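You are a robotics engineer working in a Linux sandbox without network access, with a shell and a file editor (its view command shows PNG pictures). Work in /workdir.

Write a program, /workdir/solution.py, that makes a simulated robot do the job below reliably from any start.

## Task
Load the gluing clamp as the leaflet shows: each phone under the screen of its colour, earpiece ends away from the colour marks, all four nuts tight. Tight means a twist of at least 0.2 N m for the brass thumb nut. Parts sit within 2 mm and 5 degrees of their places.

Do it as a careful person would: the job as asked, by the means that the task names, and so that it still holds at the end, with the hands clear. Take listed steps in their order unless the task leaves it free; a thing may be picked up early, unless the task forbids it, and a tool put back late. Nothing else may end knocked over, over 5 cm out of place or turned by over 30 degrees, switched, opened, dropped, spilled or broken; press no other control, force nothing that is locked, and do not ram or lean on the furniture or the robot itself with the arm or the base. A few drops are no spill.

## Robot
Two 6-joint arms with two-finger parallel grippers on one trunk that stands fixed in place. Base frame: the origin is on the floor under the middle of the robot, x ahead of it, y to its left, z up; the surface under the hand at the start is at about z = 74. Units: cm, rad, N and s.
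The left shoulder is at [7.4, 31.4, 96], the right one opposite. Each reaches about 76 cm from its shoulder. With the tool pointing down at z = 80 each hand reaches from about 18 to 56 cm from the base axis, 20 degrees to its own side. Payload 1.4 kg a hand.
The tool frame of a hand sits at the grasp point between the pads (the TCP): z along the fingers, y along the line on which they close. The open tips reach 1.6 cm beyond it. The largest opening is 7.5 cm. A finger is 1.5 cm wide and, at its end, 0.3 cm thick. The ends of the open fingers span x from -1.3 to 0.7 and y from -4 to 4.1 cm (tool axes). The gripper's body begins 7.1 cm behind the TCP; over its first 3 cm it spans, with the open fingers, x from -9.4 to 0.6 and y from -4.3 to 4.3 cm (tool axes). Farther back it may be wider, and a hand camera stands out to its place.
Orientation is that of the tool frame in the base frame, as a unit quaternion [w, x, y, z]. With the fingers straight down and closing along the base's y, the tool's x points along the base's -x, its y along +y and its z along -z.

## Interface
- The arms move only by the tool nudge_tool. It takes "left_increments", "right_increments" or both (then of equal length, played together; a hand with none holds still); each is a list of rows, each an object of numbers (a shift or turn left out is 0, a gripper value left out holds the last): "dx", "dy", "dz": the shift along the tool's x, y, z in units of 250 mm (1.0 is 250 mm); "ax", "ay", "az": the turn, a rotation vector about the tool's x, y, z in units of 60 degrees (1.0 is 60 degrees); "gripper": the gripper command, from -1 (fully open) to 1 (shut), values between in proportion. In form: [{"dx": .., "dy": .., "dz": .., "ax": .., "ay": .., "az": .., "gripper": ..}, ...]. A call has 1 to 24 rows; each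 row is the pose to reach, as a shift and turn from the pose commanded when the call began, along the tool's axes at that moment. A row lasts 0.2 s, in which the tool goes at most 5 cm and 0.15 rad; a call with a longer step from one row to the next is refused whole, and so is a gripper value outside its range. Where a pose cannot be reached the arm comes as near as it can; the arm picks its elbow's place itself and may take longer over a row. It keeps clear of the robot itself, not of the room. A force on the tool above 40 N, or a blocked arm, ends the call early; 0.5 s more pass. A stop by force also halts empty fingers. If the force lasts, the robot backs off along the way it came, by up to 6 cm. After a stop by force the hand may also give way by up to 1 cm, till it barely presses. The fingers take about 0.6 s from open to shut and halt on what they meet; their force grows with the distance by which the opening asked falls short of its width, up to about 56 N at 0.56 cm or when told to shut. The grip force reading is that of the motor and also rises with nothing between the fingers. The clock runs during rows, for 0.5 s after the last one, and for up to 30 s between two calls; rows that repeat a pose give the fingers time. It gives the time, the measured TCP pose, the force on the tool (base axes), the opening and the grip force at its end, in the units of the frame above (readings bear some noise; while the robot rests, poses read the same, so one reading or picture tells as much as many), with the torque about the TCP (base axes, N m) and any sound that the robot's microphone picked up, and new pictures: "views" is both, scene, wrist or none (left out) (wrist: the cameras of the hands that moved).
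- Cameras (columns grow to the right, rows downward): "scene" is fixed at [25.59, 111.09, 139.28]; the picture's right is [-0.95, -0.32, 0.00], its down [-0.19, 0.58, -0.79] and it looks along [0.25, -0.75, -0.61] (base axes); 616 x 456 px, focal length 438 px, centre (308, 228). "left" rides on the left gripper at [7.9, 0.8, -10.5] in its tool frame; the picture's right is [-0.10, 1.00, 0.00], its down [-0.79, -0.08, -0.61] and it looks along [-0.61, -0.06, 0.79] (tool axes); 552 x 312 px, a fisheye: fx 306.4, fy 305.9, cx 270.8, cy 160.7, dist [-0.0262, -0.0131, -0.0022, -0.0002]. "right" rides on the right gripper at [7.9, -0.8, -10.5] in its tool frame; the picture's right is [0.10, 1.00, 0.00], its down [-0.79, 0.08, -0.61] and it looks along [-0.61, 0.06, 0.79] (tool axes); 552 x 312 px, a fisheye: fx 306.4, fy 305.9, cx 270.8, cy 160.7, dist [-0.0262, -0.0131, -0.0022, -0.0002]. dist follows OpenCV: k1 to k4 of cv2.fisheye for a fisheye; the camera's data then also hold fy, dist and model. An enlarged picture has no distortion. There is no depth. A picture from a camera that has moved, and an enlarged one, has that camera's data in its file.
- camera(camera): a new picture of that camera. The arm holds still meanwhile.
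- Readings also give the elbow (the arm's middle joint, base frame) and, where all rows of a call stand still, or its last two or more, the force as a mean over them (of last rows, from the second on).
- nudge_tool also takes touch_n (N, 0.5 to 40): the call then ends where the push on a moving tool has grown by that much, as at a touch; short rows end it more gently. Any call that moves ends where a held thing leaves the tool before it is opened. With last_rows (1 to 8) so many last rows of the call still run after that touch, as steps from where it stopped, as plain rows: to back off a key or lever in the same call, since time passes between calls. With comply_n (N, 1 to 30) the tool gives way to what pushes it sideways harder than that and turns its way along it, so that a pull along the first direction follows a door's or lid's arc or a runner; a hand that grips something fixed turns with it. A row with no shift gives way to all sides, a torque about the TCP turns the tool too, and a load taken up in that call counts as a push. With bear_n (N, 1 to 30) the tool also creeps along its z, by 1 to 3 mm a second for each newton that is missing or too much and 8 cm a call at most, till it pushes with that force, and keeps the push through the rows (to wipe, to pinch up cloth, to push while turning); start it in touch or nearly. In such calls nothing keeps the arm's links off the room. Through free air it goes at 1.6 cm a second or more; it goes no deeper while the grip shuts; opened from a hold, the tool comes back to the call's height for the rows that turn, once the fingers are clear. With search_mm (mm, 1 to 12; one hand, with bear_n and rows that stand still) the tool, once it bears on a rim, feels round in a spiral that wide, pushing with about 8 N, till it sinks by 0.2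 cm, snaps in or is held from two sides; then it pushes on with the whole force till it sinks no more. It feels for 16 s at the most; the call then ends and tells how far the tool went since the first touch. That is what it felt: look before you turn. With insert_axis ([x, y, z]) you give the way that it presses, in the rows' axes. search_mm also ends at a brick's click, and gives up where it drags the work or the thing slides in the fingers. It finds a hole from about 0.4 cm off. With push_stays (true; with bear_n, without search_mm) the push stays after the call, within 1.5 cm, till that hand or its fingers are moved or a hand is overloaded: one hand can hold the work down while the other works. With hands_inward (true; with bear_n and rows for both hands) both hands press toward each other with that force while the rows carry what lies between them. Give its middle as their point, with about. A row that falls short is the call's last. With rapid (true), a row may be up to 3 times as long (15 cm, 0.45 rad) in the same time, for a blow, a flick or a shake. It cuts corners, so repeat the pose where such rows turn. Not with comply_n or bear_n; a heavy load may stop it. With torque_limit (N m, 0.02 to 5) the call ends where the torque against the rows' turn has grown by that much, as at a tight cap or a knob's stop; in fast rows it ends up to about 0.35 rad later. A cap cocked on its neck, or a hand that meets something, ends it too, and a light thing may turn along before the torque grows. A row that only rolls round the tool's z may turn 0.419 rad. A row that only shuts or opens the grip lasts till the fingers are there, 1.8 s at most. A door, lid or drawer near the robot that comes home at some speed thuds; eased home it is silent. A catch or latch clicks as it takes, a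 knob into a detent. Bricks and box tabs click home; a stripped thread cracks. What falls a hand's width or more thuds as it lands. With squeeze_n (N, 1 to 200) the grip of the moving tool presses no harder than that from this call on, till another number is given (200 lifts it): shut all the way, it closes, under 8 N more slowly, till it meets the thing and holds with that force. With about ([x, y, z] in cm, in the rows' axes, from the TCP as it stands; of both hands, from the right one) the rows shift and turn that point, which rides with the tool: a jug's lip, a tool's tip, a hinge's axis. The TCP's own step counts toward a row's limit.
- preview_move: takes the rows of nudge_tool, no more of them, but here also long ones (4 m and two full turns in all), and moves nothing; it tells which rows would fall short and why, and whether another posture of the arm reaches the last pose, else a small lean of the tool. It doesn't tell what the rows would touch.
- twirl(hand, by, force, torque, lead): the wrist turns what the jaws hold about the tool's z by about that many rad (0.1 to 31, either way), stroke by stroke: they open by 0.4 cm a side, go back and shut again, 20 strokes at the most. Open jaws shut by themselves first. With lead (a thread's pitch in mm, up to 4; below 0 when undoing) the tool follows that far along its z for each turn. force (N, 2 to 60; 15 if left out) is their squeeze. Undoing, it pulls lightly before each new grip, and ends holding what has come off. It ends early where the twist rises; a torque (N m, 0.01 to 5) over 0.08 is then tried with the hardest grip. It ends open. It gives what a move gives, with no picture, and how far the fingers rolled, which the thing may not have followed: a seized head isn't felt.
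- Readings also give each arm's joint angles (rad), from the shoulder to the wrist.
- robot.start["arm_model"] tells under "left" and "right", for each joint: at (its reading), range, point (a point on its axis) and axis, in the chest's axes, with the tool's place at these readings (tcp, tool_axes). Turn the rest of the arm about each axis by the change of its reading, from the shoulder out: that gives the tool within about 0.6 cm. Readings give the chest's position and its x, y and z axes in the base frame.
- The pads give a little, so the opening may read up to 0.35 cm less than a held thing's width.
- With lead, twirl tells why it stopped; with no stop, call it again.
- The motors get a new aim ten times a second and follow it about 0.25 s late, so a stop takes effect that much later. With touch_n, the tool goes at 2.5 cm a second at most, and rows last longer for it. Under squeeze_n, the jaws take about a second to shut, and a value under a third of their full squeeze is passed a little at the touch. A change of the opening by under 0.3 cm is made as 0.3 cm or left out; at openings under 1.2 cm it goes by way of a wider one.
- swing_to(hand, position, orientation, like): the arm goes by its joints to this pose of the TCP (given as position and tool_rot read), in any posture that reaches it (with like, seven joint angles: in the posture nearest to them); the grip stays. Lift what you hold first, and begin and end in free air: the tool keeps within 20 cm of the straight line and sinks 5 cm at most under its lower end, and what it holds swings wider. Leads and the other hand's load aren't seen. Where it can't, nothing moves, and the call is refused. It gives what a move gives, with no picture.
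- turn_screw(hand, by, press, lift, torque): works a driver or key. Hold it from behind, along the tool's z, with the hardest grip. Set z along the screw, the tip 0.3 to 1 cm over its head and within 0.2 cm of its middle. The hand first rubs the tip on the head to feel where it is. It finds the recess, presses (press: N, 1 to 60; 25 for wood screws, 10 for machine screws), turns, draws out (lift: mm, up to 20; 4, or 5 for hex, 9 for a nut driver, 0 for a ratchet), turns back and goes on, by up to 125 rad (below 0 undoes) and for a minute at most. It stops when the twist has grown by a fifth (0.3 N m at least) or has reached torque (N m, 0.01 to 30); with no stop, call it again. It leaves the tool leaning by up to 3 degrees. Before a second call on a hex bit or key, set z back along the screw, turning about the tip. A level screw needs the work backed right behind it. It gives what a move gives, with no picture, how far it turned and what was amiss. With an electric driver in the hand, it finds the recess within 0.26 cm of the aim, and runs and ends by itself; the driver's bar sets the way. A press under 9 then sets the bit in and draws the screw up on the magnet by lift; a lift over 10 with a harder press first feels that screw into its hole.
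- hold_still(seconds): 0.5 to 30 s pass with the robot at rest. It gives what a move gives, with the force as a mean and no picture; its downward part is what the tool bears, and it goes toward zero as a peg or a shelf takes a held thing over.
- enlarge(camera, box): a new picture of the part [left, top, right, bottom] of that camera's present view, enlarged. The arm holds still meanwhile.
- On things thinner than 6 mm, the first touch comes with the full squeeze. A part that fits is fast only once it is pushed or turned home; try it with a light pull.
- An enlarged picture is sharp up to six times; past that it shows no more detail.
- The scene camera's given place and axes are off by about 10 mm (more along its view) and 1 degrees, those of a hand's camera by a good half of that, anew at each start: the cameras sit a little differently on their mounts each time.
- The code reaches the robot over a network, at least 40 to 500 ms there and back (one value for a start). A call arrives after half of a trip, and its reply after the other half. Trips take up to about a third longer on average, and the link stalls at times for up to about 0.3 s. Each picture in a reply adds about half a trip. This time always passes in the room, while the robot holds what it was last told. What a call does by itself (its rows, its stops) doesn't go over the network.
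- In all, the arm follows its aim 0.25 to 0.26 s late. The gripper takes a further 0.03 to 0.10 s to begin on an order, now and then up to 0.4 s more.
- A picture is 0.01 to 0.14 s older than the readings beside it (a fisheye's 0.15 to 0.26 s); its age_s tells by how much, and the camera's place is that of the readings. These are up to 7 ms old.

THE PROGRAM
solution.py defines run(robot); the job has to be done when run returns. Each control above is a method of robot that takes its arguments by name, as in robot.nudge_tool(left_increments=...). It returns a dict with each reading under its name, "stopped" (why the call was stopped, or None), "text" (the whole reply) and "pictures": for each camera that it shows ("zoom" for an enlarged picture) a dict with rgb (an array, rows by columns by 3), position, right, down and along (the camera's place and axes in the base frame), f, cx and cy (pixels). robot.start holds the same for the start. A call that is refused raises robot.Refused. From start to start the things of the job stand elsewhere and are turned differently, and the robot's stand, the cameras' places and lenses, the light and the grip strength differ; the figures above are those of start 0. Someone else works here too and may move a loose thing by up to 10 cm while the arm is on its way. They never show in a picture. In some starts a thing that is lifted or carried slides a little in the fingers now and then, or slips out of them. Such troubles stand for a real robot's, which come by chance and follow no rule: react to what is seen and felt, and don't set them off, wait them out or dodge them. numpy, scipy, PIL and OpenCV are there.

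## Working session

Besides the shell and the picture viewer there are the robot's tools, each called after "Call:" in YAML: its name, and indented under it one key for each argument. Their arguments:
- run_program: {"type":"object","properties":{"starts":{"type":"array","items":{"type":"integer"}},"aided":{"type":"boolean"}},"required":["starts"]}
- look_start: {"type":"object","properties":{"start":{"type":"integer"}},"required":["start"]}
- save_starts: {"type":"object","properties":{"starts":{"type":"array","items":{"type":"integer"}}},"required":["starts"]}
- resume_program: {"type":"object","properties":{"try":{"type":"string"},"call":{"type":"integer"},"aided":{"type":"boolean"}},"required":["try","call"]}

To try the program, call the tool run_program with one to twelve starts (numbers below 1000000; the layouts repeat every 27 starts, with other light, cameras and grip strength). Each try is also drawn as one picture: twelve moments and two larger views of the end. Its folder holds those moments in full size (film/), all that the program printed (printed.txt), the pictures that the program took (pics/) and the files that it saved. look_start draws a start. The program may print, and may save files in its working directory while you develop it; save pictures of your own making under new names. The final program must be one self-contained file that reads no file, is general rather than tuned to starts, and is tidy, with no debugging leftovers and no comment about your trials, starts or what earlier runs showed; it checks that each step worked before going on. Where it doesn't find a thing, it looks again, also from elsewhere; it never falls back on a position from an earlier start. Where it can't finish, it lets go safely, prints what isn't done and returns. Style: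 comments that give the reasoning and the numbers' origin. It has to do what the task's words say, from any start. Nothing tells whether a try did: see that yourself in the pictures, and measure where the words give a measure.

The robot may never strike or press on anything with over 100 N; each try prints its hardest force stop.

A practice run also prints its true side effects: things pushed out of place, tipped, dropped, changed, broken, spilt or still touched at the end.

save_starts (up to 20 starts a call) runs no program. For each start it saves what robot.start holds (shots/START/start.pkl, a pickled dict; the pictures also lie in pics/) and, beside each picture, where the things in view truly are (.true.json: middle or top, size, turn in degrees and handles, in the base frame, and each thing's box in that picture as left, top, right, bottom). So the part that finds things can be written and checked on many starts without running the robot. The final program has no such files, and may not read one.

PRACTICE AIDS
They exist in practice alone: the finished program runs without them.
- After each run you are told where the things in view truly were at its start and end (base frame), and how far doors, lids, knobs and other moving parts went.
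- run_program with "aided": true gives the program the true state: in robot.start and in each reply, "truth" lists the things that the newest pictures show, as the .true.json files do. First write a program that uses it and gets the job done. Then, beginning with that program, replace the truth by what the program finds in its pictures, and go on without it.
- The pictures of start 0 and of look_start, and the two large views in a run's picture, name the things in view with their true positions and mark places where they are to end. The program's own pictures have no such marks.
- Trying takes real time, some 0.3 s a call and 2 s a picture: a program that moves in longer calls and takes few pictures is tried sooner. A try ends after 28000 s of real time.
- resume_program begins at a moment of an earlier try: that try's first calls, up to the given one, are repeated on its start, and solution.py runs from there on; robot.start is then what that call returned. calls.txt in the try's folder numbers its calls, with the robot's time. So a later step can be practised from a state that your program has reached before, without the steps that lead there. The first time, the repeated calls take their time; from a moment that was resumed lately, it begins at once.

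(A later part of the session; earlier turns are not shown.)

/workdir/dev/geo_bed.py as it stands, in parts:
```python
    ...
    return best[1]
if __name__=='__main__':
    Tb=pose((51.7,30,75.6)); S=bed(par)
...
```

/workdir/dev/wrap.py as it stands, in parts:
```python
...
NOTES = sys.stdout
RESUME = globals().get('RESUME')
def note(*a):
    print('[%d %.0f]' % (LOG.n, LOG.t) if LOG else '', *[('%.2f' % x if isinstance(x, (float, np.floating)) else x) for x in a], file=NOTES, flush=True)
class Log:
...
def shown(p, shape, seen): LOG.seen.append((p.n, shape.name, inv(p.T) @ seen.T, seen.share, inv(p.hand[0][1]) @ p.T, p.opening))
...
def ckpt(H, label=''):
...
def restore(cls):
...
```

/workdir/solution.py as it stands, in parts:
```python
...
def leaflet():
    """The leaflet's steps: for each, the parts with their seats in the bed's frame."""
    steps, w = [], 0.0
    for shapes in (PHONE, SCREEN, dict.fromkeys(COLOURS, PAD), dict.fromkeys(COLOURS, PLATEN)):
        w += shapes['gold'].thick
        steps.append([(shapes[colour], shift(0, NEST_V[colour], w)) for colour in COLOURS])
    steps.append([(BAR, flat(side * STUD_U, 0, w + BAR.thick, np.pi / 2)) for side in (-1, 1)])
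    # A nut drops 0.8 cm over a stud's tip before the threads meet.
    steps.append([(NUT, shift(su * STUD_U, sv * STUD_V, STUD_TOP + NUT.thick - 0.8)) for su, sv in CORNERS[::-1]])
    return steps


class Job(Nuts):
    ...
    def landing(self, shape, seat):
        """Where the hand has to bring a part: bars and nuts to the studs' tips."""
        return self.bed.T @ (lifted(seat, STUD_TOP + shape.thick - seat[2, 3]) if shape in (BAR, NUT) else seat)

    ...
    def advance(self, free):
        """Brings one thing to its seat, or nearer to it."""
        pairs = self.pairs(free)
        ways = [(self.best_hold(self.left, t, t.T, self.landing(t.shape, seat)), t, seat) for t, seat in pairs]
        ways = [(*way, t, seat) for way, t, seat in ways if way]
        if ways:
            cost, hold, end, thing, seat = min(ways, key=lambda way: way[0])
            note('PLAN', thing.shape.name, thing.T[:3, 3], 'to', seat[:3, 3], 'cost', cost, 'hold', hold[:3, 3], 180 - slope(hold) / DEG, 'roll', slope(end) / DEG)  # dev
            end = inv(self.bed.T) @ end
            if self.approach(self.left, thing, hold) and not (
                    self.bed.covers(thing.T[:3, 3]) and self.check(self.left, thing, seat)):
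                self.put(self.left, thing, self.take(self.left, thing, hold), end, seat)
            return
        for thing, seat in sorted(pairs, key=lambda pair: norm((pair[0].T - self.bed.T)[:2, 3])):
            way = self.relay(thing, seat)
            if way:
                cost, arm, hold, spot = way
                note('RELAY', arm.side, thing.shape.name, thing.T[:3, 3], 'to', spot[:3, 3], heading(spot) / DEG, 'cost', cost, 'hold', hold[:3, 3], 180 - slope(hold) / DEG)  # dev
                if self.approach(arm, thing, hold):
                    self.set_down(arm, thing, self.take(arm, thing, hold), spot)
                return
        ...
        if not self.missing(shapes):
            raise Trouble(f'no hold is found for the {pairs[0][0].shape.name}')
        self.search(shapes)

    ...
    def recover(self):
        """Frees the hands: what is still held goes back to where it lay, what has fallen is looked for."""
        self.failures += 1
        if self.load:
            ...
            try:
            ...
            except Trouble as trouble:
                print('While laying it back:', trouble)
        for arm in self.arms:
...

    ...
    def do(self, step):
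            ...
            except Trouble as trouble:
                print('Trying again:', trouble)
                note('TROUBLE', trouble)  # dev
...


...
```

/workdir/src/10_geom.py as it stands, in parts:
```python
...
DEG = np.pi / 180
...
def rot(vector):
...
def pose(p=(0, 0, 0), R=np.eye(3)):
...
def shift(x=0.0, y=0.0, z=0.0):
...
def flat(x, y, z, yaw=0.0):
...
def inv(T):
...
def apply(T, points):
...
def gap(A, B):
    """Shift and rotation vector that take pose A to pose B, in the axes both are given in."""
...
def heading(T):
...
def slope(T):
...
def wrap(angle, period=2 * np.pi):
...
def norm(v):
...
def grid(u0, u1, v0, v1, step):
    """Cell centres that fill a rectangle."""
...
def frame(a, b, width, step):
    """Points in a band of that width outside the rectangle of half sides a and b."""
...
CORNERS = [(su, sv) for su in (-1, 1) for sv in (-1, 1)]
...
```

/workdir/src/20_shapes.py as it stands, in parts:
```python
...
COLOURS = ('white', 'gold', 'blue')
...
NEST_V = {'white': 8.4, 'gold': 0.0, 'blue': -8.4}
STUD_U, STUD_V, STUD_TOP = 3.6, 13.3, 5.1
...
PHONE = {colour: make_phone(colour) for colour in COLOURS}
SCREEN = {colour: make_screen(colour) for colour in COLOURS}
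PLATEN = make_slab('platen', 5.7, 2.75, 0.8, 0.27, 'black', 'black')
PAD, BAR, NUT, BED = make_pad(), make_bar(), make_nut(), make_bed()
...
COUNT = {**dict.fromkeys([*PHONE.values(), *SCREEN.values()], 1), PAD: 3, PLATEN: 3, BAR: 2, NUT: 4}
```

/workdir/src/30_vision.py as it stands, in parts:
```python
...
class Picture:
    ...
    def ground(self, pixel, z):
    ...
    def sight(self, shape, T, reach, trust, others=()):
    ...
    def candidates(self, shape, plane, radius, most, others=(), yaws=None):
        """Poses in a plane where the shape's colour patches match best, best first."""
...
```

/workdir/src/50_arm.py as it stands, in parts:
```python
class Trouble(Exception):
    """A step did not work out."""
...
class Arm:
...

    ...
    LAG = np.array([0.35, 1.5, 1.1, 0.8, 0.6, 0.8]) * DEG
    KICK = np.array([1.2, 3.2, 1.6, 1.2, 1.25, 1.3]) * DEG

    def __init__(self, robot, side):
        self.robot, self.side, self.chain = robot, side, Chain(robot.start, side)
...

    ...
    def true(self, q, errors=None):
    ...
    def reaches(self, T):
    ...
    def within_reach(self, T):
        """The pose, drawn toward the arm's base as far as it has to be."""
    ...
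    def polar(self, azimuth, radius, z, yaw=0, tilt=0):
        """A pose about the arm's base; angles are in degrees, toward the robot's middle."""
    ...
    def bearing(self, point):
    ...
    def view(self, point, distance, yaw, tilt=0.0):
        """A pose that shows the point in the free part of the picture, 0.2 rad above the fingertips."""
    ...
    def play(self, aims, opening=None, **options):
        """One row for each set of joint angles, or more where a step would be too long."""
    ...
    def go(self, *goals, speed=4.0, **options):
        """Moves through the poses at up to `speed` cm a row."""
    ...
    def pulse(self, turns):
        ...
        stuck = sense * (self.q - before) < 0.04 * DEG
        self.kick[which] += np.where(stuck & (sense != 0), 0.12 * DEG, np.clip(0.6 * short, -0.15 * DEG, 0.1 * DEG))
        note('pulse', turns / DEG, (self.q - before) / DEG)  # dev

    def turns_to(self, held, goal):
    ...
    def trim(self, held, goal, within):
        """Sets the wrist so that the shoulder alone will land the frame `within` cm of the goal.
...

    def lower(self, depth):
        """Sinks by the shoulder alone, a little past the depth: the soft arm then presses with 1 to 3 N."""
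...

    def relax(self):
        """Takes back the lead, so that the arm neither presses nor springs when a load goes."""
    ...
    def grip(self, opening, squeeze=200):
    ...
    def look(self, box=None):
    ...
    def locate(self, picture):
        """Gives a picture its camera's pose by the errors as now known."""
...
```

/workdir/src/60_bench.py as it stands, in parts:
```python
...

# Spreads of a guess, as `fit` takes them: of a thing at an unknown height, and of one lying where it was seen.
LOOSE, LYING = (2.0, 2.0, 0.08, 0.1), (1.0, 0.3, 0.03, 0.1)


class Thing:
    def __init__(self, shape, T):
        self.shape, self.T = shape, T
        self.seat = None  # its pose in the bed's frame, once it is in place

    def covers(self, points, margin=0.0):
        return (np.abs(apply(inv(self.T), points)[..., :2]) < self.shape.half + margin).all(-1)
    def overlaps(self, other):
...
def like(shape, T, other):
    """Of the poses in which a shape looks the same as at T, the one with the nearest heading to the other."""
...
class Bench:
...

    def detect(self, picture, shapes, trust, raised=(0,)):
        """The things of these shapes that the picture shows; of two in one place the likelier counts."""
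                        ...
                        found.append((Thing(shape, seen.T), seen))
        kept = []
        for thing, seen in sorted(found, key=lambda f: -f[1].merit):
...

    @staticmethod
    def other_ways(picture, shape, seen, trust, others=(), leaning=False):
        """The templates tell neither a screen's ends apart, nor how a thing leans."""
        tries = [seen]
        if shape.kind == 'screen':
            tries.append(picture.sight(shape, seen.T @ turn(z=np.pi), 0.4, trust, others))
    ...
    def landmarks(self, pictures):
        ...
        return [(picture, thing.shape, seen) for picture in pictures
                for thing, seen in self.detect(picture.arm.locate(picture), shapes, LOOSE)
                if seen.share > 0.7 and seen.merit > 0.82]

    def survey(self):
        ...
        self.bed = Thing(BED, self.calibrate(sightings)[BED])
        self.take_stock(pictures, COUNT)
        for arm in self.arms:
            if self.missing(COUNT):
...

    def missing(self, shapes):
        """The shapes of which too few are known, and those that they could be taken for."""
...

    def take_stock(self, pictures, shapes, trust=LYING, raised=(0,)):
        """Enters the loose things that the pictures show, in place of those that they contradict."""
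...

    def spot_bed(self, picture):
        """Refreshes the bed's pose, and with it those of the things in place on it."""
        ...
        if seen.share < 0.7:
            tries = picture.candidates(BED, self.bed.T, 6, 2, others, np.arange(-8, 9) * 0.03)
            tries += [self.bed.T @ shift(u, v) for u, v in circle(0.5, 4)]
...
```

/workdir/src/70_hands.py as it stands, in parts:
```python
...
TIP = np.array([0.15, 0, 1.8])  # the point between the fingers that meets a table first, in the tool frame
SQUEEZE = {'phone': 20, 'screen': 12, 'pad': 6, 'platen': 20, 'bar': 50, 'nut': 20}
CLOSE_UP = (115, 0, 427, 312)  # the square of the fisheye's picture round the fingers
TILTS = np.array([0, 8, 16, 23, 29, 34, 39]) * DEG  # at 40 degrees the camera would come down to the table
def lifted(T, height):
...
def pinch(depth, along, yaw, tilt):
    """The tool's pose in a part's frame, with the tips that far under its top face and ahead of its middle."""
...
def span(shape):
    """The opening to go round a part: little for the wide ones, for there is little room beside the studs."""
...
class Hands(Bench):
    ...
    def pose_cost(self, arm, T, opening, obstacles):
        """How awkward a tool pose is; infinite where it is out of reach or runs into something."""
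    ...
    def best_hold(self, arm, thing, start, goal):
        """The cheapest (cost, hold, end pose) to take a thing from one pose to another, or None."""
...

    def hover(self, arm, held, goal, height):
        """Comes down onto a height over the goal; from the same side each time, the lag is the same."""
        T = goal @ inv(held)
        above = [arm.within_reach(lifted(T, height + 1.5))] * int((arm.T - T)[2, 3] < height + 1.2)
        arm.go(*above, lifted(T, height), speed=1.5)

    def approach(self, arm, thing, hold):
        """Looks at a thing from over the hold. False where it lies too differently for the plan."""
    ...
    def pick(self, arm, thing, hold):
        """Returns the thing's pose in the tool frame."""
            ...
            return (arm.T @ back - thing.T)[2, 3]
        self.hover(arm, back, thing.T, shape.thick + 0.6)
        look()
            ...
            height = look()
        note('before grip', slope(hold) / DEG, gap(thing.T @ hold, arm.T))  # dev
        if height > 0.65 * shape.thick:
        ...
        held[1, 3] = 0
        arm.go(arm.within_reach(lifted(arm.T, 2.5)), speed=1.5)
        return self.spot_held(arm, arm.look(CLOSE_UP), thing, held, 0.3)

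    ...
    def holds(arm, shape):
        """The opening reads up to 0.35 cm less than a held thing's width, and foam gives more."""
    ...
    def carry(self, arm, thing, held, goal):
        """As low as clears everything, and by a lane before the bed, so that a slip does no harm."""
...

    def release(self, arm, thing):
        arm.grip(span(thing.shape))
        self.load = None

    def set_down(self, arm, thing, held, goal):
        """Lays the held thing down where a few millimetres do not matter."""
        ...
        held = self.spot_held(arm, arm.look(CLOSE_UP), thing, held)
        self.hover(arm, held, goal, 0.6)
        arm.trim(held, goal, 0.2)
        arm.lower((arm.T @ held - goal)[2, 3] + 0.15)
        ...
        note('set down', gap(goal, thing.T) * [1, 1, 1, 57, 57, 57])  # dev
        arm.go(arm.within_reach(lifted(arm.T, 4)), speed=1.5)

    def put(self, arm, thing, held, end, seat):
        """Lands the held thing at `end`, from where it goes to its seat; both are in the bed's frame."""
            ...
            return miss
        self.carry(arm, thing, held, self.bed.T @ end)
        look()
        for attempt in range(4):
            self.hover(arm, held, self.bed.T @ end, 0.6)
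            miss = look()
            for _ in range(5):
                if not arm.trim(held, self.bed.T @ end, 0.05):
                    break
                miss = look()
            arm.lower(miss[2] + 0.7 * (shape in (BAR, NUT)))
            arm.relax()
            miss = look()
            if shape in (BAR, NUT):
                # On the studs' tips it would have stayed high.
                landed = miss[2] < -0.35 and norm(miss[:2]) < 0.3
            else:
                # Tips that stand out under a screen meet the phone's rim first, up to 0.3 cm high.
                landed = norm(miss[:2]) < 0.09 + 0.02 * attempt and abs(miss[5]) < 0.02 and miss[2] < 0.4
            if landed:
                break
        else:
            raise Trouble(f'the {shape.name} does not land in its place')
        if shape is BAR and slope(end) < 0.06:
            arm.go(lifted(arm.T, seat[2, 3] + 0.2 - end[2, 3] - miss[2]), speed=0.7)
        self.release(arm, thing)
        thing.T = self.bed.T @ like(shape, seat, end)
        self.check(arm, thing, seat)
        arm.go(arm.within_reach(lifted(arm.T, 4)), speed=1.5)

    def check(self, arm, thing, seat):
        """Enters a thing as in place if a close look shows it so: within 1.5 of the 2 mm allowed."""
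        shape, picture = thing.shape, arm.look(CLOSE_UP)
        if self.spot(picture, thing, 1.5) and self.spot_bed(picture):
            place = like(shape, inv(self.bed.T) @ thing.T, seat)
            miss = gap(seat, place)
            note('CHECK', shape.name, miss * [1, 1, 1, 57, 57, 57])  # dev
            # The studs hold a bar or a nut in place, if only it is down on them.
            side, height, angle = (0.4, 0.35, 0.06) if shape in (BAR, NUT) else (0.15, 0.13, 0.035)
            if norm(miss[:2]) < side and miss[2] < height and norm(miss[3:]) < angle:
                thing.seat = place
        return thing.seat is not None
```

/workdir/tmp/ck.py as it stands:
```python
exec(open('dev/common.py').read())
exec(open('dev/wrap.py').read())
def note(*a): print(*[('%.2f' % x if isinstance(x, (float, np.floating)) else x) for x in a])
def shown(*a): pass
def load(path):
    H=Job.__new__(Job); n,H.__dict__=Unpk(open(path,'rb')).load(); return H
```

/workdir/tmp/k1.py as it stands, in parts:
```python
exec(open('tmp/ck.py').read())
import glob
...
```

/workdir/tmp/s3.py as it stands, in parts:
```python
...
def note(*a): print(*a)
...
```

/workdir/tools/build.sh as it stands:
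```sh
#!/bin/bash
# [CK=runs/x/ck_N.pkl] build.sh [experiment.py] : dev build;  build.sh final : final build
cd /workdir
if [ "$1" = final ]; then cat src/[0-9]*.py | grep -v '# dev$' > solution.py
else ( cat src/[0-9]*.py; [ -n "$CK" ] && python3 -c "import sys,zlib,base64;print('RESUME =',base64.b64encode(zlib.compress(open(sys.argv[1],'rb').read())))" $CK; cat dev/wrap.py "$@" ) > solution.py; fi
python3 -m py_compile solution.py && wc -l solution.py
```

```bash
cd /workdir; cp -r src tmp/src_015; python3 - <<'E'
import re
def sub(path, old, new):
    s=open(path).read(); assert s.count(old)==1,(path,old[:50],s.count(old)); open(path,'w').write(s.replace(old,new))
def cut(path, a, b, new):
    s=open(path).read(); i=s.index(a); j=s.index(b,i) if b else len(s); open(path,'w').write(s[:i]+new+s[j:])
A='src/50_arm.py'
sub(A,"""np.clip(0.6 * short, -0.15 * DEG, 0.1 * DEG))
""","""np.clip(0.6 * short, -0.15 * DEG, 0.1 * DEG))
        self.kick = self.kick.clip(0.6 * self.KICK, 1.5 * self.KICK)
""")
sub(A,"""1.25, 1.3]) * DEG
""","""1.25, 1.3]) * DEG
    STIFFNESS = np.array([80, 80, 80, 10, 10, 10])  # N m for each rad that a joint is held back
""")
cut(A,"    def lower(self, depth):","    def relax(self):",'''    def shoulder_turn(self, depth):
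        return 0.01 * depth / (self.T - self.true(self.q + (0, 0.01, 0, 0, 0, 0)))[2, 3]

    def lower(self, depth):
        """Sinks by the shoulder alone, a little past the depth: the soft arm then presses with 1 to 3 N."""
        # From rest, the shoulder needs 0.8 degrees more than its lag to set off.
        push = max(self.shoulder_turn(depth) + 0.3 * DEG, 0.9 * DEG) + self.lag[1, 1]
        before = self.T  # dev
        self.play(self.q + np.outer((0.5, 0.7, 0.85, 1, 1, 1), (0, push, 0, 0, 0, 0)))
        note('lower', depth, push / DEG, gap(before, self.T), self.reply[self.side + '_ft_force'])  # dev

    def lower_further(self, depth):
        """While its command still leads, the shoulder follows in steps as small as 0.3 degrees."""
        self.play([self.aim + (0, self.shoulder_turn(depth), 0, 0, 0, 0)] * 2)

    def rise(self, height):
        """Lifts by the shoulder alone, which drags nothing and leaves the wrist as it was set."""
        pull = max(self.shoulder_turn(height), 0.9 * DEG) + self.lag[0, 1]
        self.play(self.q - np.outer((0.6, 1, 1, 1), (0, pull, 0, 0, 0, 0)))

''')
B='src/60_bench.py'
sub(B,'''# Spreads of a guess, as `fit` takes them: of a thing at an unknown height, and of one lying where it was seen.
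LOOSE, LYING = (2.0, 2.0, 0.08, 0.1), (1.0, 0.3, 0.03, 0.1)
''','''# Spreads of a guess, as `fit` takes them.
LOOSE = (2.0, 2.0, 0.08, 0.1)  # at an unknown height
LYING = (1.0, 0.3, 0.03, 0.1)  # on the mat, or where it was last seen
LEVEL = (0.5, 0.01, 0.002, 0.05)  # flat on a known support
''')
sub(B,'''        self.seat = None  # its pose in the bed's frame, once it is in place
''','''        self.seat = None  # its pose in the bed's frame, once it is in place
        self.followed = False  # whether it has had a look of its own
''')
cut(B,"        self.take_stock(pictures, COUNT)\n","    def missing(",'''        clues = self.clues(pictures, COUNT)
        self.take_stock(clues)
        for arm in (self.left, self.right):
            if self.missing(COUNT):
                clues += self.clues(self.tour(arm, [arm.polar(*view) for view in self.SECOND_SWEEP]), COUNT)
                self.take_stock(clues)

''')
cut(B,"    def take_stock(","    def spot_bed(",'''    def mistaken(self, picture, thing, seen):
        """Whether a known part of much the same size explains the picture in this place as well."""
        return any(picture.sight(t.shape, t.T, 0.4, LYING).merit > seen.merit - 0.03 for t in self.things
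                   if t.shape.kind != thing.shape.kind and {t.shape, thing.shape}.isdisjoint((BAR, NUT))
                   and t.overlaps(thing))

    def clues(self, pictures, shapes, fallen=False):
        """Sightings of loose things. One that has fallen may lie beside the mat, on another or on the bed."""
        found = []
        for picture in pictures:
            for thing, seen in self.detect(picture.arm.locate(picture), shapes, fallen):
                u, v, _ = apply(inv(self.bed.T), thing.T[:3, 3])
                # Behind the bed stands the leaflet, with drawings of all the parts.
                if (u < 12 or abs(v) > 24) and -0.8 < thing.T[2, 3] - self.level - thing.shape.thick < 7.5:
                    found += [(thing, seen)] * (not self.mistaken(picture, thing, seen))
        return found

    def enter(self, clues):
        """Enters what two sightings agree on, in place of what they contradict; returns what was seen once."""
        groups = {}
        for thing, seen in sorted(clues, key=lambda c: np.trace(c[1].spread[:3, :3]) / (c[1].merit - 0.7) ** 2):
            same = [t for t in groups if t.shape is thing.shape and norm((t.T - thing.T)[:3, 3]) < 1.3
                    and (t.shape is NUT or abs(wrap(heading(t.T) - heading(thing.T), np.pi)) < 0.3)]
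            groups.setdefault((same + [thing])[0], []).append((seen.merit - 0.7) * seen.cover)
        ranked = sorted(groups, key=lambda t: -sum(groups[t]))
        stock = [thing for thing in self.things if thing.seat is not None]

        def fits(thing):
            # A thing may lie on another, but not in it, nor on one of its own kind.
            return sum(t.shape is thing.shape for t in stock) < COUNT[thing.shape] and not any(
                thing.overlaps(t) and (t.shape.kind == thing.shape.kind or abs((t.T - thing.T)[2, 3]) < 0.25)
                for t in stock)
        for thing in [t for t in ranked if len(groups[t]) > 1] + self.things:
            if fits(thing):
                stock.append(thing)
        self.things = stock
        note('stock', *['\\n  %s %s %.0f t%.0f n%d v%.2f' % (t.shape.name, t.T[:3, 3], heading(t.T) / DEG, slope(t.T) / DEG, len(groups[t]), sum(groups[t])) + ' -' * (t not in stock) for t in ranked])  # dev
        return [thing for thing in ranked if fits(thing) and not thing.followed]

    def take_stock(self, clues, fallen=False):
        """Enters the clues; a missing thing that was seen only once gets a look of its own."""
        for _ in range(5):
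            leads = self.enter(clues)
            if not leads:
                break
            leads[0].followed = True
            pictures = self.tour(*self.view_of(leads[0].T[:3, 3], 22, self.random.choice((-25, 25))))
            clues += self.clues(pictures, self.missing([leads[0].shape]), fallen)

    def view_of(self, point, distance, yaw):
        """The nearer arm, and a view of the point from that many degrees off its bearing."""
        arm = min(self.arms, key=lambda a: norm((point - a.chain.base)[:2]))
        return arm, [arm.view(point, distance, arm.bearing(point) + yaw * DEG)]

    def search(self, shapes, near=None):
        """Looks for missing things: round the place where one was last, else over the whole table."""
        if near is None:
            # Each time from other places, since glare may whiten a thing from one side.
            tours = [(arm, [arm.within_reach(arm.polar(*view + self.random.uniform(-1, 1, 5) * (8, 2, 2, 20, 5)))])
                     for sweep in (self.SECOND_SWEEP, self.SWEEP) for arm in self.arms for view in sweep]
        else:
            tours = [self.view_of(near, *view) for view in ((27, 0), (29, 50), (29, -50), (21, 20))]
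        clues = []
        for tour in tours:
            if self.missing(shapes):
                clues += self.clues(self.tour(*tour), self.missing(shapes), True)
                self.take_stock(clues, True)

    def lose(self, thing):
        """Looks for a thing on whatever lies under its last place, and failing that, round about."""
        points = self.obstacles(thing)
        under = points[thing.covers(points) & (points[:, 2] < thing.T[2, 3]), 2]
        thing.T = flat(*thing.T[:2, 3], under.max(initial=self.level + 0.4) + thing.shape.thick, heading(thing.T))
        thing.seat, near, agreed = None, thing.T[:3, 3], 0
        for yaw, radius in ((-20, 6), (20, 1.0)):
            for picture in self.tour(*self.view_of(thing.T[:3, 3], 21, yaw)):
                before, seen = thing.T, self.spot(picture, thing, radius, LOOSE)
                agreed += bool(seen and norm((thing.T - before)[:3, 3]) < radius
                               and not self.mistaken(picture, thing, seen))
        if agreed < 2:
            self.things = [t for t in self.things if t is not thing]
            self.search([thing.shape], near)

    def over(self, thing):
        """The bodies that may hide some of a thing."""
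        return [(t.shape.solids[0], t.T) for t in self.things if (t.T - thing.T)[2, 3] > 0.1]

    def spot(self, picture, thing, radius, trust=LYING):
        """Looks for a thing within the radius of its last place; takes and returns the nearest good match."""
        shape, others, found = thing.shape, self.over(thing), []
        rivals = [t for t in self.things if t is not thing and t.shape.kind == shape.kind]
        yaws = heading(thing.T) + np.arange(-3, 4) * 0.6 / norm(shape.half) if radius < 5 and shape.period else None
        guesses = picture.candidates(shape, shift(*thing.T[:3, 3]), radius, 3, others, yaws)
        for T, reach in [(thing.T, 0.15), (thing.T, 0.5)] + [(T, 0.5) for T in guesses]:
            if any(t.covers(T[:3, 3]) and (t.T - T)[2, 3] > -0.25 for t in rivals):
                continue
            seen = picture.sight(shape, T, reach, trust, others)
            seen = self.other_ways(picture, shape, seen, trust, others, trust is LOOSE)
            note('  spot?', shape.name, seen.share, seen.colour, seen.cover, seen.count, gap(thing.T, seen.T))  # dev
            if seen.share > 0.55 and seen.merit > 0.66 and seen.cover > 0.35 and seen.count > 30:
                found.append(seen)
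        seen = max(found, key=lambda s: s.share + s.colour / 2 - 0.01 * norm((s.T - thing.T)[:2, 3]), default=None)
        if seen:
            shown(picture, shape, seen)  # dev
            note('  spot', shape.name, seen.share, seen.colour, seen.cover, seen.count, gap(thing.T, like(shape, seen.T, thing.T)))  # dev
            thing.T = like(shape, seen.T, thing.T)
        return seen

''')
cut(B,"    def detect(self","        kept = []",'''    def detect(self, picture, shapes, fallen=False, trust=LYING):
        """The things of these shapes that the picture shows; of two in one place the likelier counts."""
        x, y, _ = picture.ground((270, 110), self.level)
        found, trust = [], LOOSE if fallen else trust
        for shape in shapes:
            for height in self.level + shape.top + np.array((-0.5, 1.3, 3.2) if fallen else (0,)):
                for T in picture.candidates(shape, shift(x, y, height), 28, COUNT.get(shape, 1) + 2):
                    seen = picture.sight(shape, T, 0.6, trust)
                    if seen.colour > 0.6:
                        seen = self.other_ways(picture, shape, seen, trust, leaning=fallen)
                    if seen.merit > 0.76 and seen.share > 0.55 and seen.cover > 0.55 and seen.count > 20:
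                        found.append((Thing(shape, seen.T), seen))
''')
sub(B,"shapes, LOOSE)\n                if seen.share > 0.7","shapes, trust=LOOSE)\n                if seen.share > 0.7")
sub(B,"self.bed.T, 6, 2, others, np.arange(-8, 9) * 0.03)","self.bed.T, 12, 2, others, np.arange(-12, 13) * 0.03)")

H='src/70_hands.py'
cut(H,"    def hover(","    def approach(",'''    def hover(self, arm, held, goal, height):
        """Comes down onto a height over the goal; from the same side each time, the lag is the same."""
        T = lifted(goal @ inv(held), height)
        arm.go(*[arm.within_reach(lifted(T, 1.5))] * int((arm.T - T)[2, 3] < 1.2), T, speed=1.5)

''')
cut(H,"        self.hover(arm, back, thing.T, shape.thick + 0.6)","        note('before grip'",'''        self.hover(arm, back, thing.T, shape.thick + 1.0)
        if look() < shape.thick + 0.2:
            arm.rise(0.8)
        arm.trim(back, thing.T, 0.12)
        # A screen and a nut have no table under the tips to stop them.
        arm.lower((arm.T @ back - thing.T)[2, 3] - 0.2 * (shape.kind in ('screen', 'nut')))
        height = look()
        for _ in range(3):
            if height > 0.3 * shape.thick:
                arm.lower_further(height)
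                height = look()
''')
sub(H,"        self.hover(arm, held, goal, 0.6)\n        arm.trim(held, goal, 0.2)","        self.hover(arm, held, goal, 1.2)\n        arm.trim(held, goal, 0.2)")
cut(H,"        self.carry(arm, thing, held, self.bed.T @ end)","",'''        self.carry(arm, thing, held, self.bed.T @ end)
        look()
        if shape.kind == 'screen':
            # Tips that stand out under a screen meet the phone's rim first; it drops the rest.
            end = lifted(end, max(0, -apply(inv(held), TIP)[2] - shape.thick))
        self.hover(arm, held, self.bed.T @ end, 1.2)
        on_studs, middle = shape in (BAR, NUT), end
        for attempt in range(7):
            # A bar's place along the fingers is the least sure, so it is felt for to either side.
            end = middle @ shift(0.3 * (shape is BAR) * (0, 1, -1, 0, 2, -2, 0)[attempt])
            miss = look()
            for _ in range(6):
                if miss[2] < 0.45:
                    arm.rise(1.0 - miss[2])
                elif not arm.trim(held, self.bed.T @ end, 0.05):
                    break
                miss = look()
            arm.lower(miss[2] + 0.8 * on_studs)
            miss = look()
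            if miss[2] > (-0.45 if on_studs else 0.1) and norm(miss[:2]) < 0.2:
                arm.lower_further(0.4)
                miss = look()
            arm.relax()
            # On the studs' tips a bar or a nut would have stayed higher.
            if miss[2] < -0.45 and norm(miss[:2]) < 0.7 if on_studs else (
                    miss[2] < 0.3 and norm(miss[:2]) < 0.08 + 0.012 * attempt and abs(miss[5]) < 0.02):
                break
            arm.rise(1.0 - miss[2])
        else:
            raise Trouble(f'the {shape.name} does not land in its place')
        if shape is BAR and slope(end) < 0.06:
            arm.go(lifted(arm.T, seat[2, 3] + 0.2 - end[2, 3] - miss[2]), speed=0.7)
        self.release(arm, thing)
        thing.T = self.bed.T @ like(shape, seat, end)
        self.check(arm.look(CLOSE_UP), thing, seat)
        self.withdraw(arm)

    def check(self, picture, thing, seat, leeway=0.0):
        """Enters a thing as in place or not, as the picture shows it."""
        shape, thing.seat = thing.shape, None
        seen = self.spot(picture, thing, 1.5)
        if not (seen and self.spot_bed(picture)):
            return False
        place = like(shape, inv(self.bed.T) @ thing.T, seat)
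        if shape in (BAR, NUT):
            # The studs hold it in place, if only it is down on them.
            side, height, angle = 0.5, 0.35, 0.06 if shape is BAR else 0.15
        else:
            # A nest or a phone's lips leave 0.05 cm of play; the rest may use 0.15 of the 0.2 allowed.
            side, height, angle = 0.15 if shape in (PAD, PLATEN) else 0.11, 0.13, 0.035
            # Seen at a slant, height and distance trade off; a thing that lies flat settles that.
            guess = self.bed.T @ flat(*place[:2, 3], seat[2, 3], heading(place))
            level = picture.sight(shape, guess, 0.3, LEVEL, self.over(thing))
            note('  free', seen.share, level.share, gap(seat, place) * [1, 1, 1, 57, 57, 57])  # dev
            if level.share > seen.share - 0.06:
                place = inv(self.bed.T) @ level.T
        miss = gap(seat, place)
        note('CHECK', shape.name, leeway, miss * [1, 1, 1, 57, 57, 57])  # dev
        if norm(miss[:2]) < side + leeway and miss[2] < height + leeway and norm(miss[3:]) < angle + leeway / 5:
            thing.seat = place
        return thing.seat is not None

    def drag(self, arm, thing, touch, step):
        """Draws a thing over the mat under the shut fingertips.

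        Aimed 1.3 cm too low, the soft wrist presses with 2 to 5 N and trails by about as much.
        """
        arm.grip(0, SQUEEZE['pad'])
        self.hover(arm, inv(touch), thing.T, 1.2)
        T = lifted(thing.T @ touch, -1.3)
        arm.go(T, speed=0.7)
        note('pressing', arm.reply[arm.side + '_ft_force'], gap(thing.T @ touch, arm.T))  # dev
        arm.go(shift(*step * (1 + 1.3 / norm(step))) @ T, speed=1.0)
        note('dragged', arm.reply[arm.side + '_ft_force'], gap(thing.T @ touch, arm.T))  # dev
        thing.T = shift(*step) @ thing.T
        arm.rise(1.5)
        self.withdraw(arm)
        arm.grip(7.5)
        if not self.spot(arm.look(), thing, 13):
            self.lose(thing)
''')
sub(H,"        arm.go(arm.within_reach(lifted(arm.T, 4)), speed=1.5)\n\n    def put","        self.withdraw(arm)\n\n    def put")
sub(H,"    def set_down(",'''    @staticmethod
    def withdraw(arm, height=4):
        arm.go(arm.within_reach(lifted(arm.T, height)), speed=1.5)

    def set_down(''')
sub(H,"        arm.go(arm.within_reach(lifted(arm.T, 2.5)), speed=1.5)\n","        self.withdraw(arm, 2.5)\n")
sub(H,"    def release(self, arm, thing):\n        arm.grip(span(thing.shape))","    def release(self, arm, thing):\n        arm.grip(span(thing.shape))")
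E
cat > src/90_job.py <<'E'


# ---------------------------------------------------------------- the job

def leaflet():
    """The leaflet's steps: for each, the parts with their seats in the bed's frame."""
    steps, w = [], 0.0
    for shapes in (PHONE, SCREEN, dict.fromkeys(COLOURS, PAD), dict.fromkeys(COLOURS, PLATEN)):
        w += shapes['gold'].thick
        steps.append([(shapes[colour], shift(0, NEST_V[colour], w)) for colour in COLOURS])
    steps.append([(BAR, flat(side * STUD_U, 0, w + BAR.thick, np.pi / 2)) for side in (-1, 1)])
    # A nut drops 0.8 cm over a stud's tip before the threads meet.
    steps.append([(NUT, shift(su * STUD_U, sv * STUD_V, STUD_TOP + NUT.thick - 0.8)) for su, sv in CORNERS[::-1]])
    return steps


STEPS = leaflet()
SEATS = [seat for step in STEPS for seat in step]


class Job(Nuts):
    """Decides what to do next from where the things are, so that a mishap is mended like any other state."""

    def seated(self, shape, seat):
        return next((t for t in self.things
                     if t.shape is shape and t.seat is not None and norm((t.seat - seat)[:2, 3]) < 1), None)

    def free_seats(self):
        """Those of the first step that is not done."""
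        steps = ([(shape, seat) for shape, seat in step if not self.seated(shape, seat)] for step in STEPS)
        return next(filter(None, steps), [])

    def seat_for(self, thing, seats):
        return min((seat for shape, seat in seats if shape is thing.shape),
                   key=lambda seat: norm((self.bed.T @ seat - thing.T)[:2, 3]))

    def landing(self, shape, seat):
        """Where the hand has to bring a part: bars and nuts to the studs' tips."""
        return self.bed.T @ (lifted(seat, STUD_TOP + shape.thick - seat[2, 3]) if shape in (BAR, NUT) else seat)

    def clear(self, thing, T, margin):
        """Whether the thing would have that much room all round if it lay at T."""
        points = self.obstacles(thing)
        return not Thing(thing.shape, T).covers(points[points[:, 2] > T[2, 3] - thing.shape.thick + 0.3], margin).any()

    def free_spots(self, thing):
        """Poses where a thing can be laid down for a new hold: a screen's stand, or the mat round the bed."""
        shape = thing.shape
        if shape.kind == 'screen':
            # On the bare mat the tips would get no more than the screen's 0.3 cm to pinch.
            yield [pose(T[:3, 3], T[:3, :3] @ rot((0, 0, yaw))) for T in self.stands for yaw in np.arange(12) * np.pi / 6]
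        for places in ([(-14, 0), (-13, 10), (-13, -10)], [(u, v) for u in (-14, -7, 0) for v in (21, -21)],
                       [(u, v) for u in (-14, -7, 0) for v in (26, -26, 31, -31)]):
            yield [self.bed.T @ flat(u, v, shape.thick - BED.thick, yaw)
                   for u, v in places for yaw in np.arange(0, shape.period or 0.1, np.pi / 6)]

    def relay(self, thing, seat):
        """The cheapest (cost, arm, hold, spot) to a spot from which the left arm can finish, or None."""
        best, goal = (np.inf,), self.landing(thing.shape, seat)
        arms = [arm for arm in self.arms if self.best_hold(arm, thing, thing.T, thing.T)]
        least = self.best_hold(self.left, thing, goal, goal) if arms else None
        for spots in self.free_spots(thing) if least else ():
            for spot in spots:
                onward = self.clear(thing, spot, 1.5) and self.best_hold(self.left, thing, spot, goal)
                for arm in arms if onward and onward[0] < best[0] else ():
                    way = self.best_hold(arm, thing, thing.T, spot)
                    if way and way[0] + onward[0] < best[0]:
                        best = way[0] + onward[0], arm, *way[1:]
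            if best[0] < least[0] + 4:
                break
        return best if best[0] < np.inf else None

    def rake(self, thing):
        """The best (arm, touch, step) to draw a thing to where it can be pinched with ease, or None."""
        arm, obstacles, best = self.nearer(thing.T[:3, 3]), self.obstacles(thing), (np.inf,)
        inward = arm.bearing(thing.T[:3, 3]) + np.pi
        a, b = thing.shape.half - np.minimum(thing.shape.half, 1.3)
        touches = sorted(((tilt + 0.15 * norm(point), shift(*point) @ pinch(0, 0, inward - np.pi - heading(thing.T), tilt))
                          for point in grid(-a, a, -b, b, 1.0) for tilt in TILTS[2:]), key=lambda t: t[0])
        touch = next((T for _, T in touches if self.pose_cost(arm, thing.T @ T, 0, obstacles) < 1.5), None)
        for aside in np.arange(-180, 180, 20) * DEG if touch is not None else ():
            for length in range(2, 16, 2):
                step = length * rot((0, 0, inward + aside))[:, 0]
                end = shift(*step) @ thing.T
                if not (self.clear(thing, end, min(0.8, 0.3 * length - 0.6)) and arm.reaches(end @ touch)):
                    break
                way = self.best_hold(arm, thing, end, end) if length % 4 == 0 else None
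                # Where no drag is enough, the one that gains most will do.
                cost = way[0] + 0.2 * length if way else 50 - length * np.cos(aside)
                best = min(best, (cost, arm, touch, step), key=lambda b: b[0])
        return best[1:] if best[0] < 49 else None

    def place(self, pairs):
        """Takes the easiest of the things straight to its seat, if the left arm can."""
        ways = [(self.best_hold(self.left, t, t.T, self.landing(t.shape, seat)), t, seat) for t, seat in pairs]
        ways = [(*way, t, seat) for way, t, seat in ways if way]
        if ways:
            cost, hold, end, thing, seat = min(ways, key=lambda way: way[0])
            note('PLAN', thing.shape.name, thing.T[:3, 3], 'to', seat[:3, 3], 'cost', cost, 'hold', hold[:3, 3], 180 - slope(hold) / DEG, 'roll', slope(end) / DEG)  # dev
            end = inv(self.bed.T) @ end
            if self.approach(self.left, thing, hold) and not (
                    self.bed.covers(thing.T[:3, 3]) and self.check(self.left.look(CLOSE_UP), thing, seat)):
                self.put(self.left, thing, self.take(self.left, thing, hold), end, seat)
        return bool(ways)

    def shift_nearer(self, thing, seat):
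        """Moves a thing by either arm to where it is handier, if there is a way."""
        way = self.relay(thing, seat)
        if way:
            cost, arm, hold, spot = way
            note('RELAY', arm.side, thing.shape.name, thing.T[:3, 3], 'to', spot[:3, 3], heading(spot) / DEG, 'cost', cost, 'hold', hold[:3, 3], 180 - slope(hold) / DEG)  # dev
            if self.approach(arm, thing, hold):
                self.set_down(arm, thing, self.take(arm, thing, hold), spot)
        return bool(way)

    def draw_nearer(self, thing):
        way = self.rake(thing)
        if way:
            arm, touch, step = way
            note('RAKE', arm.side, thing.shape.name, thing.T[:3, 3], heading(thing.T) / DEG, 'by', step, 'touch', touch[:3, 3], 180 - slope(touch) / DEG)  # dev
            if self.approach(arm, thing, touch):
                self.drag(arm, thing, touch, step)
        return bool(way)

    def advance(self, free):
        """Brings one thing to its seat, or nearer to it."""
        shapes = [shape for shape, _ in free]
        loose = [t for t in self.things if t.seat is None]
        # What lies loose on the bed is in the way, and goes first, from the top down.
        stray = max((t for t in loose if self.bed.covers(t.T[:3, 3])), key=lambda t: t.T[2, 3], default=None)
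        if stray and stray.shape in shapes:
            pairs = [(stray, self.seat_for(stray, free))]
        elif stray:
            pairs = [(stray, self.seat_for(stray, SEATS))]
        else:
            pairs = [(t, next(seat for shape, seat in free if shape is t.shape)) for t in loose if t.shape in shapes]
        pairs.sort(key=lambda pair: norm((pair[0].T - self.bed.T)[:2, 3]))
        if (self.place([(t, seat) for t, seat in pairs if t.shape in shapes])
                or any(self.shift_nearer(*pair) for pair in pairs)):
            return
        if self.missing(shapes):
            self.search(shapes)
            if self.missing(shapes):
                raise Trouble(f'a {shapes[0].kind} is not found')
            return
        # A thing that seems to have no hold may have been seen wrongly from afar.
        thing = next((t for t, _ in pairs if not t.followed), None)
        if thing:
            thing.followed = True
            self.lose(thing)
        elif not any(self.draw_nearer(t) for t, _ in pairs if not self.bed.covers(t.T[:3, 3])):
            pairs[0][0].followed = False
            raise Trouble(f'no hold is found for the {pairs[0][0].shape.name}')

    def take(self, arm, thing, hold):
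        """Picks a thing up; a screen leaves its stand behind as an obstacle."""
        held = self.pick(arm, thing, hold)
        place = self.load[2]
        if thing.shape.kind == 'screen' and abs(place[2, 3] - self.level - thing.shape.top) < 0.4 and not any(
                norm((place - T)[:2, 3]) < 3 for T in self.stands):
            self.stands.append(place)
        return held

    def recover(self):
        """Frees the hands: what is still held goes back to where it lay, what has fallen is looked for."""
        if self.load:
            arm, thing, place = self.load
            try:
                if self.holds(arm, thing.shape):
                    held = inv(arm.T) @ thing.T
                    self.withdraw(arm, 2)
                    self.set_down(arm, thing, held, place)
            except Trouble as trouble:
                print('While laying it back:', trouble)
        for arm in self.arms:
            with suppress(Trouble):
                if arm.T[2, 3] < self.level + 11:
                    arm.grip(min(arm.opening + 1.2, 7.5))
                    self.withdraw(arm, self.level + 12 - arm.T[2, 3])
        if self.load:
            thing, self.load = self.load[1], None
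            self.lose(thing)

    def inspect(self):
        """Looks over the tops of the stacks. A part that seems out of place gets a close look or is laid anew."""
        placed = [(self.seated(shape, seat), seat) for shape, seat in SEATS if self.seated(shape, seat)]
        middle = apply(self.bed.T, (-1, 0, placed[-1][1][2, 3] if placed else 0))
        for picture in self.tour(self.left, [self.left.view(middle, 22, heading(self.bed.T))]):
            self.spot_bed(picture)
            for thing, seat in placed:
                if not any(t.covers(thing.T[:3, 3], 1) and t.T[2, 3] > thing.T[2, 3] + 0.1 for t in self.things):
                    before = thing.seat
                    if self.check(picture, thing, seat, 0.1):
                        thing.seat = before

    def load_bed(self):
        """Works till every part is in its seat."""
        kind = SEATS[0][0].kind
        for _ in range(120):
            ckpt(self, kind)  # dev
            free = self.free_seats()
            if not free or self.failures > 10:
                break
            try:
                if free[0][0].kind != kind:
                    kind, self.failures = free[0][0].kind, 0
                    if kind == STOP: return  # dev
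                    self.inspect()
                else:
                    self.advance(free)
            except Trouble as trouble:
                print('Trying again:', trouble)
                note('TROUBLE', trouble)  # dev
                if self.failures > 2: raise  # dev
                self.failures += 1
                self.recover()


def run(robot):
    job = Job(robot)
    job.survey()
    job.load_bed()
E
python3 - <<'E'
def sub(path, old, new):
    s=open(path).read(); assert s.count(old)==1,(path,old[:50],s.count(old)); open(path,'w').write(s.replace(old,new))
B='/workdir/src/60_bench.py'
sub(B,'''    def view_of(self, point, distance, yaw):
        """The nearer arm, and a view of the point from that many degrees off its bearing."""
        arm = min(self.arms, key=lambda a: norm((point - a.chain.base)[:2]))
''','''    def nearer(self, point):
        return min(self.arms, key=lambda arm: norm((point - arm.chain.base)[:2]))

    def view_of(self, point, distance, yaw):
        """The nearer arm, and a view of the point from that many degrees off its bearing."""
        arm = self.nearer(point)
''')
sub('/workdir/dev/wrap.py',"RESUME = globals().get('RESUME')\n","RESUME = globals().get('RESUME')\nSTOP = None\n")
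E
cat > dev/x5.py <<'E'
STOP = 'nut'
def experiment(robot):
    if RESUME: J = restore(Job)
    else:
        J = Job(robot); J.survey()
    J.load_bed()
    ckpt(J, 'end')
E
tools/build.sh dev/x5.py; cat tmp/s1.py; cat tmp/s3.py; ls runs/015_start0/*.pkl | head -40
```

```text
1804 solution.py
exec(open('dev/common.py').read())
LOG=None
def note(*a): pass
def shown(*a): pass
class Fake:
    def __init__(s,run):
        s.L=pickle.load(open(glob.glob(f'runs/{run}/log.pkl')[0],'rb'))
        for e in s.L:
            for p in e[3].values(): p['rgb']=cv2.imdecode(p['png'],1)
        s.start=dict(s.L[0][2],pictures=s.L[0][3])
    def camera(s,camera): return dict(pictures=s.L[s.i][3])
    def enlarge(s,camera,box): return dict(pictures=s.L[s.i][3])
    def pic(s,arms,i):
        n,k,r,p=s.L[i]; s.i=i; A=arms[k['camera']]
        j=max(j for j in range(i) if 'left_opening' in s.L[j][2]); A.take(s.L[j][2])
        return A.look(k.get('box'))
NAMES={BED:'bed',PAD:'pad',PLATEN:'plat',BAR:'bar',NUT:'nut',**{v:'p'+k[0] for k,v in PHONE.items()},**{v:'s'+k[0] for k,v in SCREEN.items()}}
exec(open('tmp/s1.py').read())
np.set_printoptions(precision=2,floatmode='fixed')
def note(*a): print(*a)
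for s in sys.argv[1:]:
    R=Fake(f'012_start{s}'); B=Job(R); arms={a.side:a for a in B.arms}; t=time.time()
    P=[R.pic(arms,i) for i,e in enumerate(R.L) if e[0] in('camera',)]
    for A in B.arms: A.settle_in([p for p in P if p.arm is A][:6])
    S=B.landmarks(P)
    m=B.calibrate(S); B.bed=Thing(BED,m[BED]); print(time.time()-t,B.bed.T[:3,3],heading(B.bed.T)/DEG)
    B.take_stock(P,COUNT); print(time.time()-t,[s.name for s in B.missing(COUNT)])
    for step in leaflet():
        for shape,seat in step:
            for th in [x for x in B.things if x.shape is shape and x.seat is None]:
                t=time.time(); w=B.best_hold(B.left,th,th.T,B.landing(shape,seat))
                if w: print(shape.name,'direct %.2f tilt %.0f roll %.0f'%(w[0],180-slope(w[1])/DEG,slope(w[2])/DEG),'%.1fs'%(time.time()-t)); break
                w=B.relay(th,seat); print(shape.name,th.T[:3,3],'relay',w and (round(w[0],2),w[1].side,w[3][:3,3],round(heading(w[3])/DEG)),'%.1fs'%(time.time()-t))
                if w: break
            if shape.kind=='screen': B.stands.append(th.T)
            th.seat=seat; th.T=B.bed.T@seat
runs/015_start0/ck_1033.pkl
runs/015_start0/ck_1035.pkl
runs/015_start0/ck_1069.pkl
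runs/015_start0/ck_1100.pkl
runs/015_start0/ck_1138.pkl
runs/015_start0/ck_1140.pkl
runs/015_start0/ck_1143.pkl
runs/015_start0/ck_1173.pkl
runs/015_start0/ck_1350.pkl
runs/015_start0/ck_138.pkl
runs/015_start0/ck_1518.pkl
runs/015_start0/ck_1533.pkl
runs/015_start0/ck_1546.pkl
runs/015_start0/ck_167.pkl
runs/015_start0/ck_1703.pkl
runs/015_start0/ck_1741.pkl
runs/015_start0/ck_1768.pkl
runs/015_start0/ck_1816.pkl
runs/015_start0/ck_1818.pkl
runs/015_start0/ck_182.pkl
runs/015_start0/ck_1832.pkl
runs/015_start0/ck_1848.pkl
runs/015_start0/ck_1850.pkl
runs/015_start0/ck_1854.pkl
runs/015_start0/ck_1867.pkl
runs/015_start0/ck_1870.pkl
runs/015_start0/ck_1874.pkl
runs/015_start0/ck_1878.pkl
runs/015_start0/ck_1893.pkl
runs/015_start0/ck_1896.pkl
runs/015_start0/ck_1900.pkl
runs/015_start0/ck_1915.pkl
runs/015_start0/ck_1917.pkl
runs/015_start0/ck_1920.pkl
runs/015_start0/ck_2007.pkl
runs/015_start0/ck_2009.pkl
runs/015_start0/ck_224.pkl
runs/015_start0/ck_226.pkl
runs/015_start0/ck_270.pkl
runs/015_start0/ck_312.pkl
```

```bash
cd /workdir; cat tools/tab.py; ls shots/0 shots/0/*; nproc; python3 - <<'E'
import json,glob
print(json.load(open(glob.glob('/workdir/shots/0/pics/*scene*.true.json')[0])).__repr__()[:900])
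E
```

```text
import json, pickle, glob, numpy as np
for s in range(14):
    st=pickle.load(open(f'shots/{s}/start.pkl','rb'))
    T={}
    for c in ['scene','left','right']:
        for t in json.load(open(f'shots/{s}/pics/000_{c}.true.json'))['things']:
            T[(t['name'],tuple(t['centre']))]=t
    p=st['pictures']['scene']
    print('== start',s,'L',st['left_position'],'R',st['right_position'],'cam',p['position'],p['f'],p['rgb'].shape, 'chest', st['chest position'])
    out={}
    for k in sorted(T):
        t=T[k]
        n=t['name'].replace('replacement ','').replace('open ','')
        out.setdefault(n,[]).append('(%.1f,%.1f,%.1f y%d t%d)'%(*t['centre'],t['yaw'],t['tilt']))
    print('; '.join(n+' '+''.join(v) for n,v in out.items()))
shots/0/start.pkl

shots/0:
pics
start.pkl

shots/0/pics:
000_left.json
000_left.png
000_left.true.json
000_right.json
000_right.png
000_right.true.json
000_scene.json
000_scene.png
000_scene.true.json
2
{'time_s': 0.0, 'things': [{'name': 'gluing clamp bed', 'centre': [51.7, 30.0, 77.6], 'size': [29.0, 16.5, 6.4], 'yaw': -90.0, 'tilt': 0, 'foot_top_z': [74.4, 80.8], 'box': [252, 170, 353, 266]}, {'name': 'open white phone', 'centre': [35.2, 60.7, 74.8], 'size': [5.6, 11.6, 0.8], 'yaw': 94.0, 'tilt': 0, 'foot_top_z': [74.4, 75.2], 'box': [306, 314, 376, 353]}, {'name': 'white replacement screen', 'centre': [37.1, 9.0, 75.4], 'size': [5.2, 11.2, 0.3], 'yaw': -90.0, 'tilt': 0, 'foot_top_z': [75.3, 75.6], 'box': [360, 176, 386, 190]}, {'name': 'orange foam pad', 'centre': [53.3, 69.0, 74.8], 'size': [5.2, 11.2, 0.8], 'yaw': -90.0, 'tilt': 0, 'foot_top_z': [74.4, 75.2], 'box': [195, 324, 264, 365]}, {'name': 'black platen', 'centre': [53.3, 9.0, 74.8], 'size': [5.5, 11.4, 0.8], 'yaw': -90.0, 'tilt': 0, 'foot_top_z': [74.4, 75.2], 'box':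 [302, 168, 346, 186]}, {'name': 'open gold phone', 'cen
```

```bash
cd /workdir; cat > tmp/plan.py <<'E'
exec(open('tmp/ck.py').read())
np.set_printoptions(precision=1,floatmode='fixed')
def ckpt(*a): pass
class R: pass
class M(Job):
    def approach(s,*a): return True
    def take(s,arm,t,hold):
        if t.shape.kind=='screen' and not any(norm((t.T-T)[:2,3])<3 for T in s.stands): s.stands.append(t.T)
    def put(s,arm,t,held,end,seat): t.seat=seat; t.T=s.bed.T@seat
    def set_down(s,arm,t,held,spot): t.T=spot
    def drag(s,arm,t,touch,step): t.T=shift(*step)@t.T
    def lose(s,t): print('  look',t.shape.name)
    def inspect(s): pass
    def search(s,*a): print('search')
    def recover(s): raise SystemExit
def truth(n):
    T={}
    for c in ['scene','left','right']:
        for t in json.load(open(f'shots/{n}/pics/000_{c}.true.json'))['things']: T[(t['name'],tuple(t['centre']))]=t
    return list(T.values())
def mock(n):
    r=R(); r.start=pickle.load(open(f'shots/{n}/start.pkl','rb')); J=M(r)
    for t in truth(n):
        w=t['name'].split(); col=[c for c in COLOURS if c in w]
        sh=BED if 'bed' in w else PHONE[col[0]] if 'phone' in w else SCREEN[col[0]] if 'screen' in w else PAD if 'pad' in w else PLATEN if 'platen' in w else BAR if 'bar' in w else NUT if 'nut' in w else None
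        if sh is None: continue
        yaw=(t['yaw']+90)*DEG
        th=Thing(sh,flat(*t['centre'][:2],74+sh.top,yaw))
        if sh is BED: J.bed=th
        else: J.things.append(th)
    bx,by=J.bed.T[:2,3]
    while sum(t.shape is NUT for t in J.things)<4:
        th=Thing(NUT,flat(bx-J.random.uniform(21,25),by+J.random.uniform(-20,20),75.8))
        if J.clear(th,th.T,1.5): J.things.append(th)
    return J
if __name__=='__main__':
  quiet='q' in sys.argv
  _n=note
  def note(*a):
    if not(quiet and a[0]=='PLAN' and a[6]<3): _n(*a,' %.0fs'%(time.time()-t0))
  for n in [a for a in sys.argv[1:] if a!='q']:
    J=mock(n); print('== start',n,J.bed.T[:2,3],[(t.shape.name,t.T[:2,3],round(heading(t.T)/DEG)) for t in J.things if t.shape is BAR],[s.name for s in J.missing(COUNT)]); t0=time.time()
    try: J.load_bed()
    except SystemExit: print('FAILED')
E
(python3 tmp/plan.py q 0 1 2 3 4 5 6 > tmp/p1.txt 2>&1 & python3 tmp/plan.py q 7 8 9 10 11 12 13 > tmp/p2.txt 2>&1; wait); cut -c1-170 tmp/p1.txt | head -90
```

```text
Still running in the background as job /tmp/bash_jobs.1000/7199fd50ec97 (pid 4465).
```

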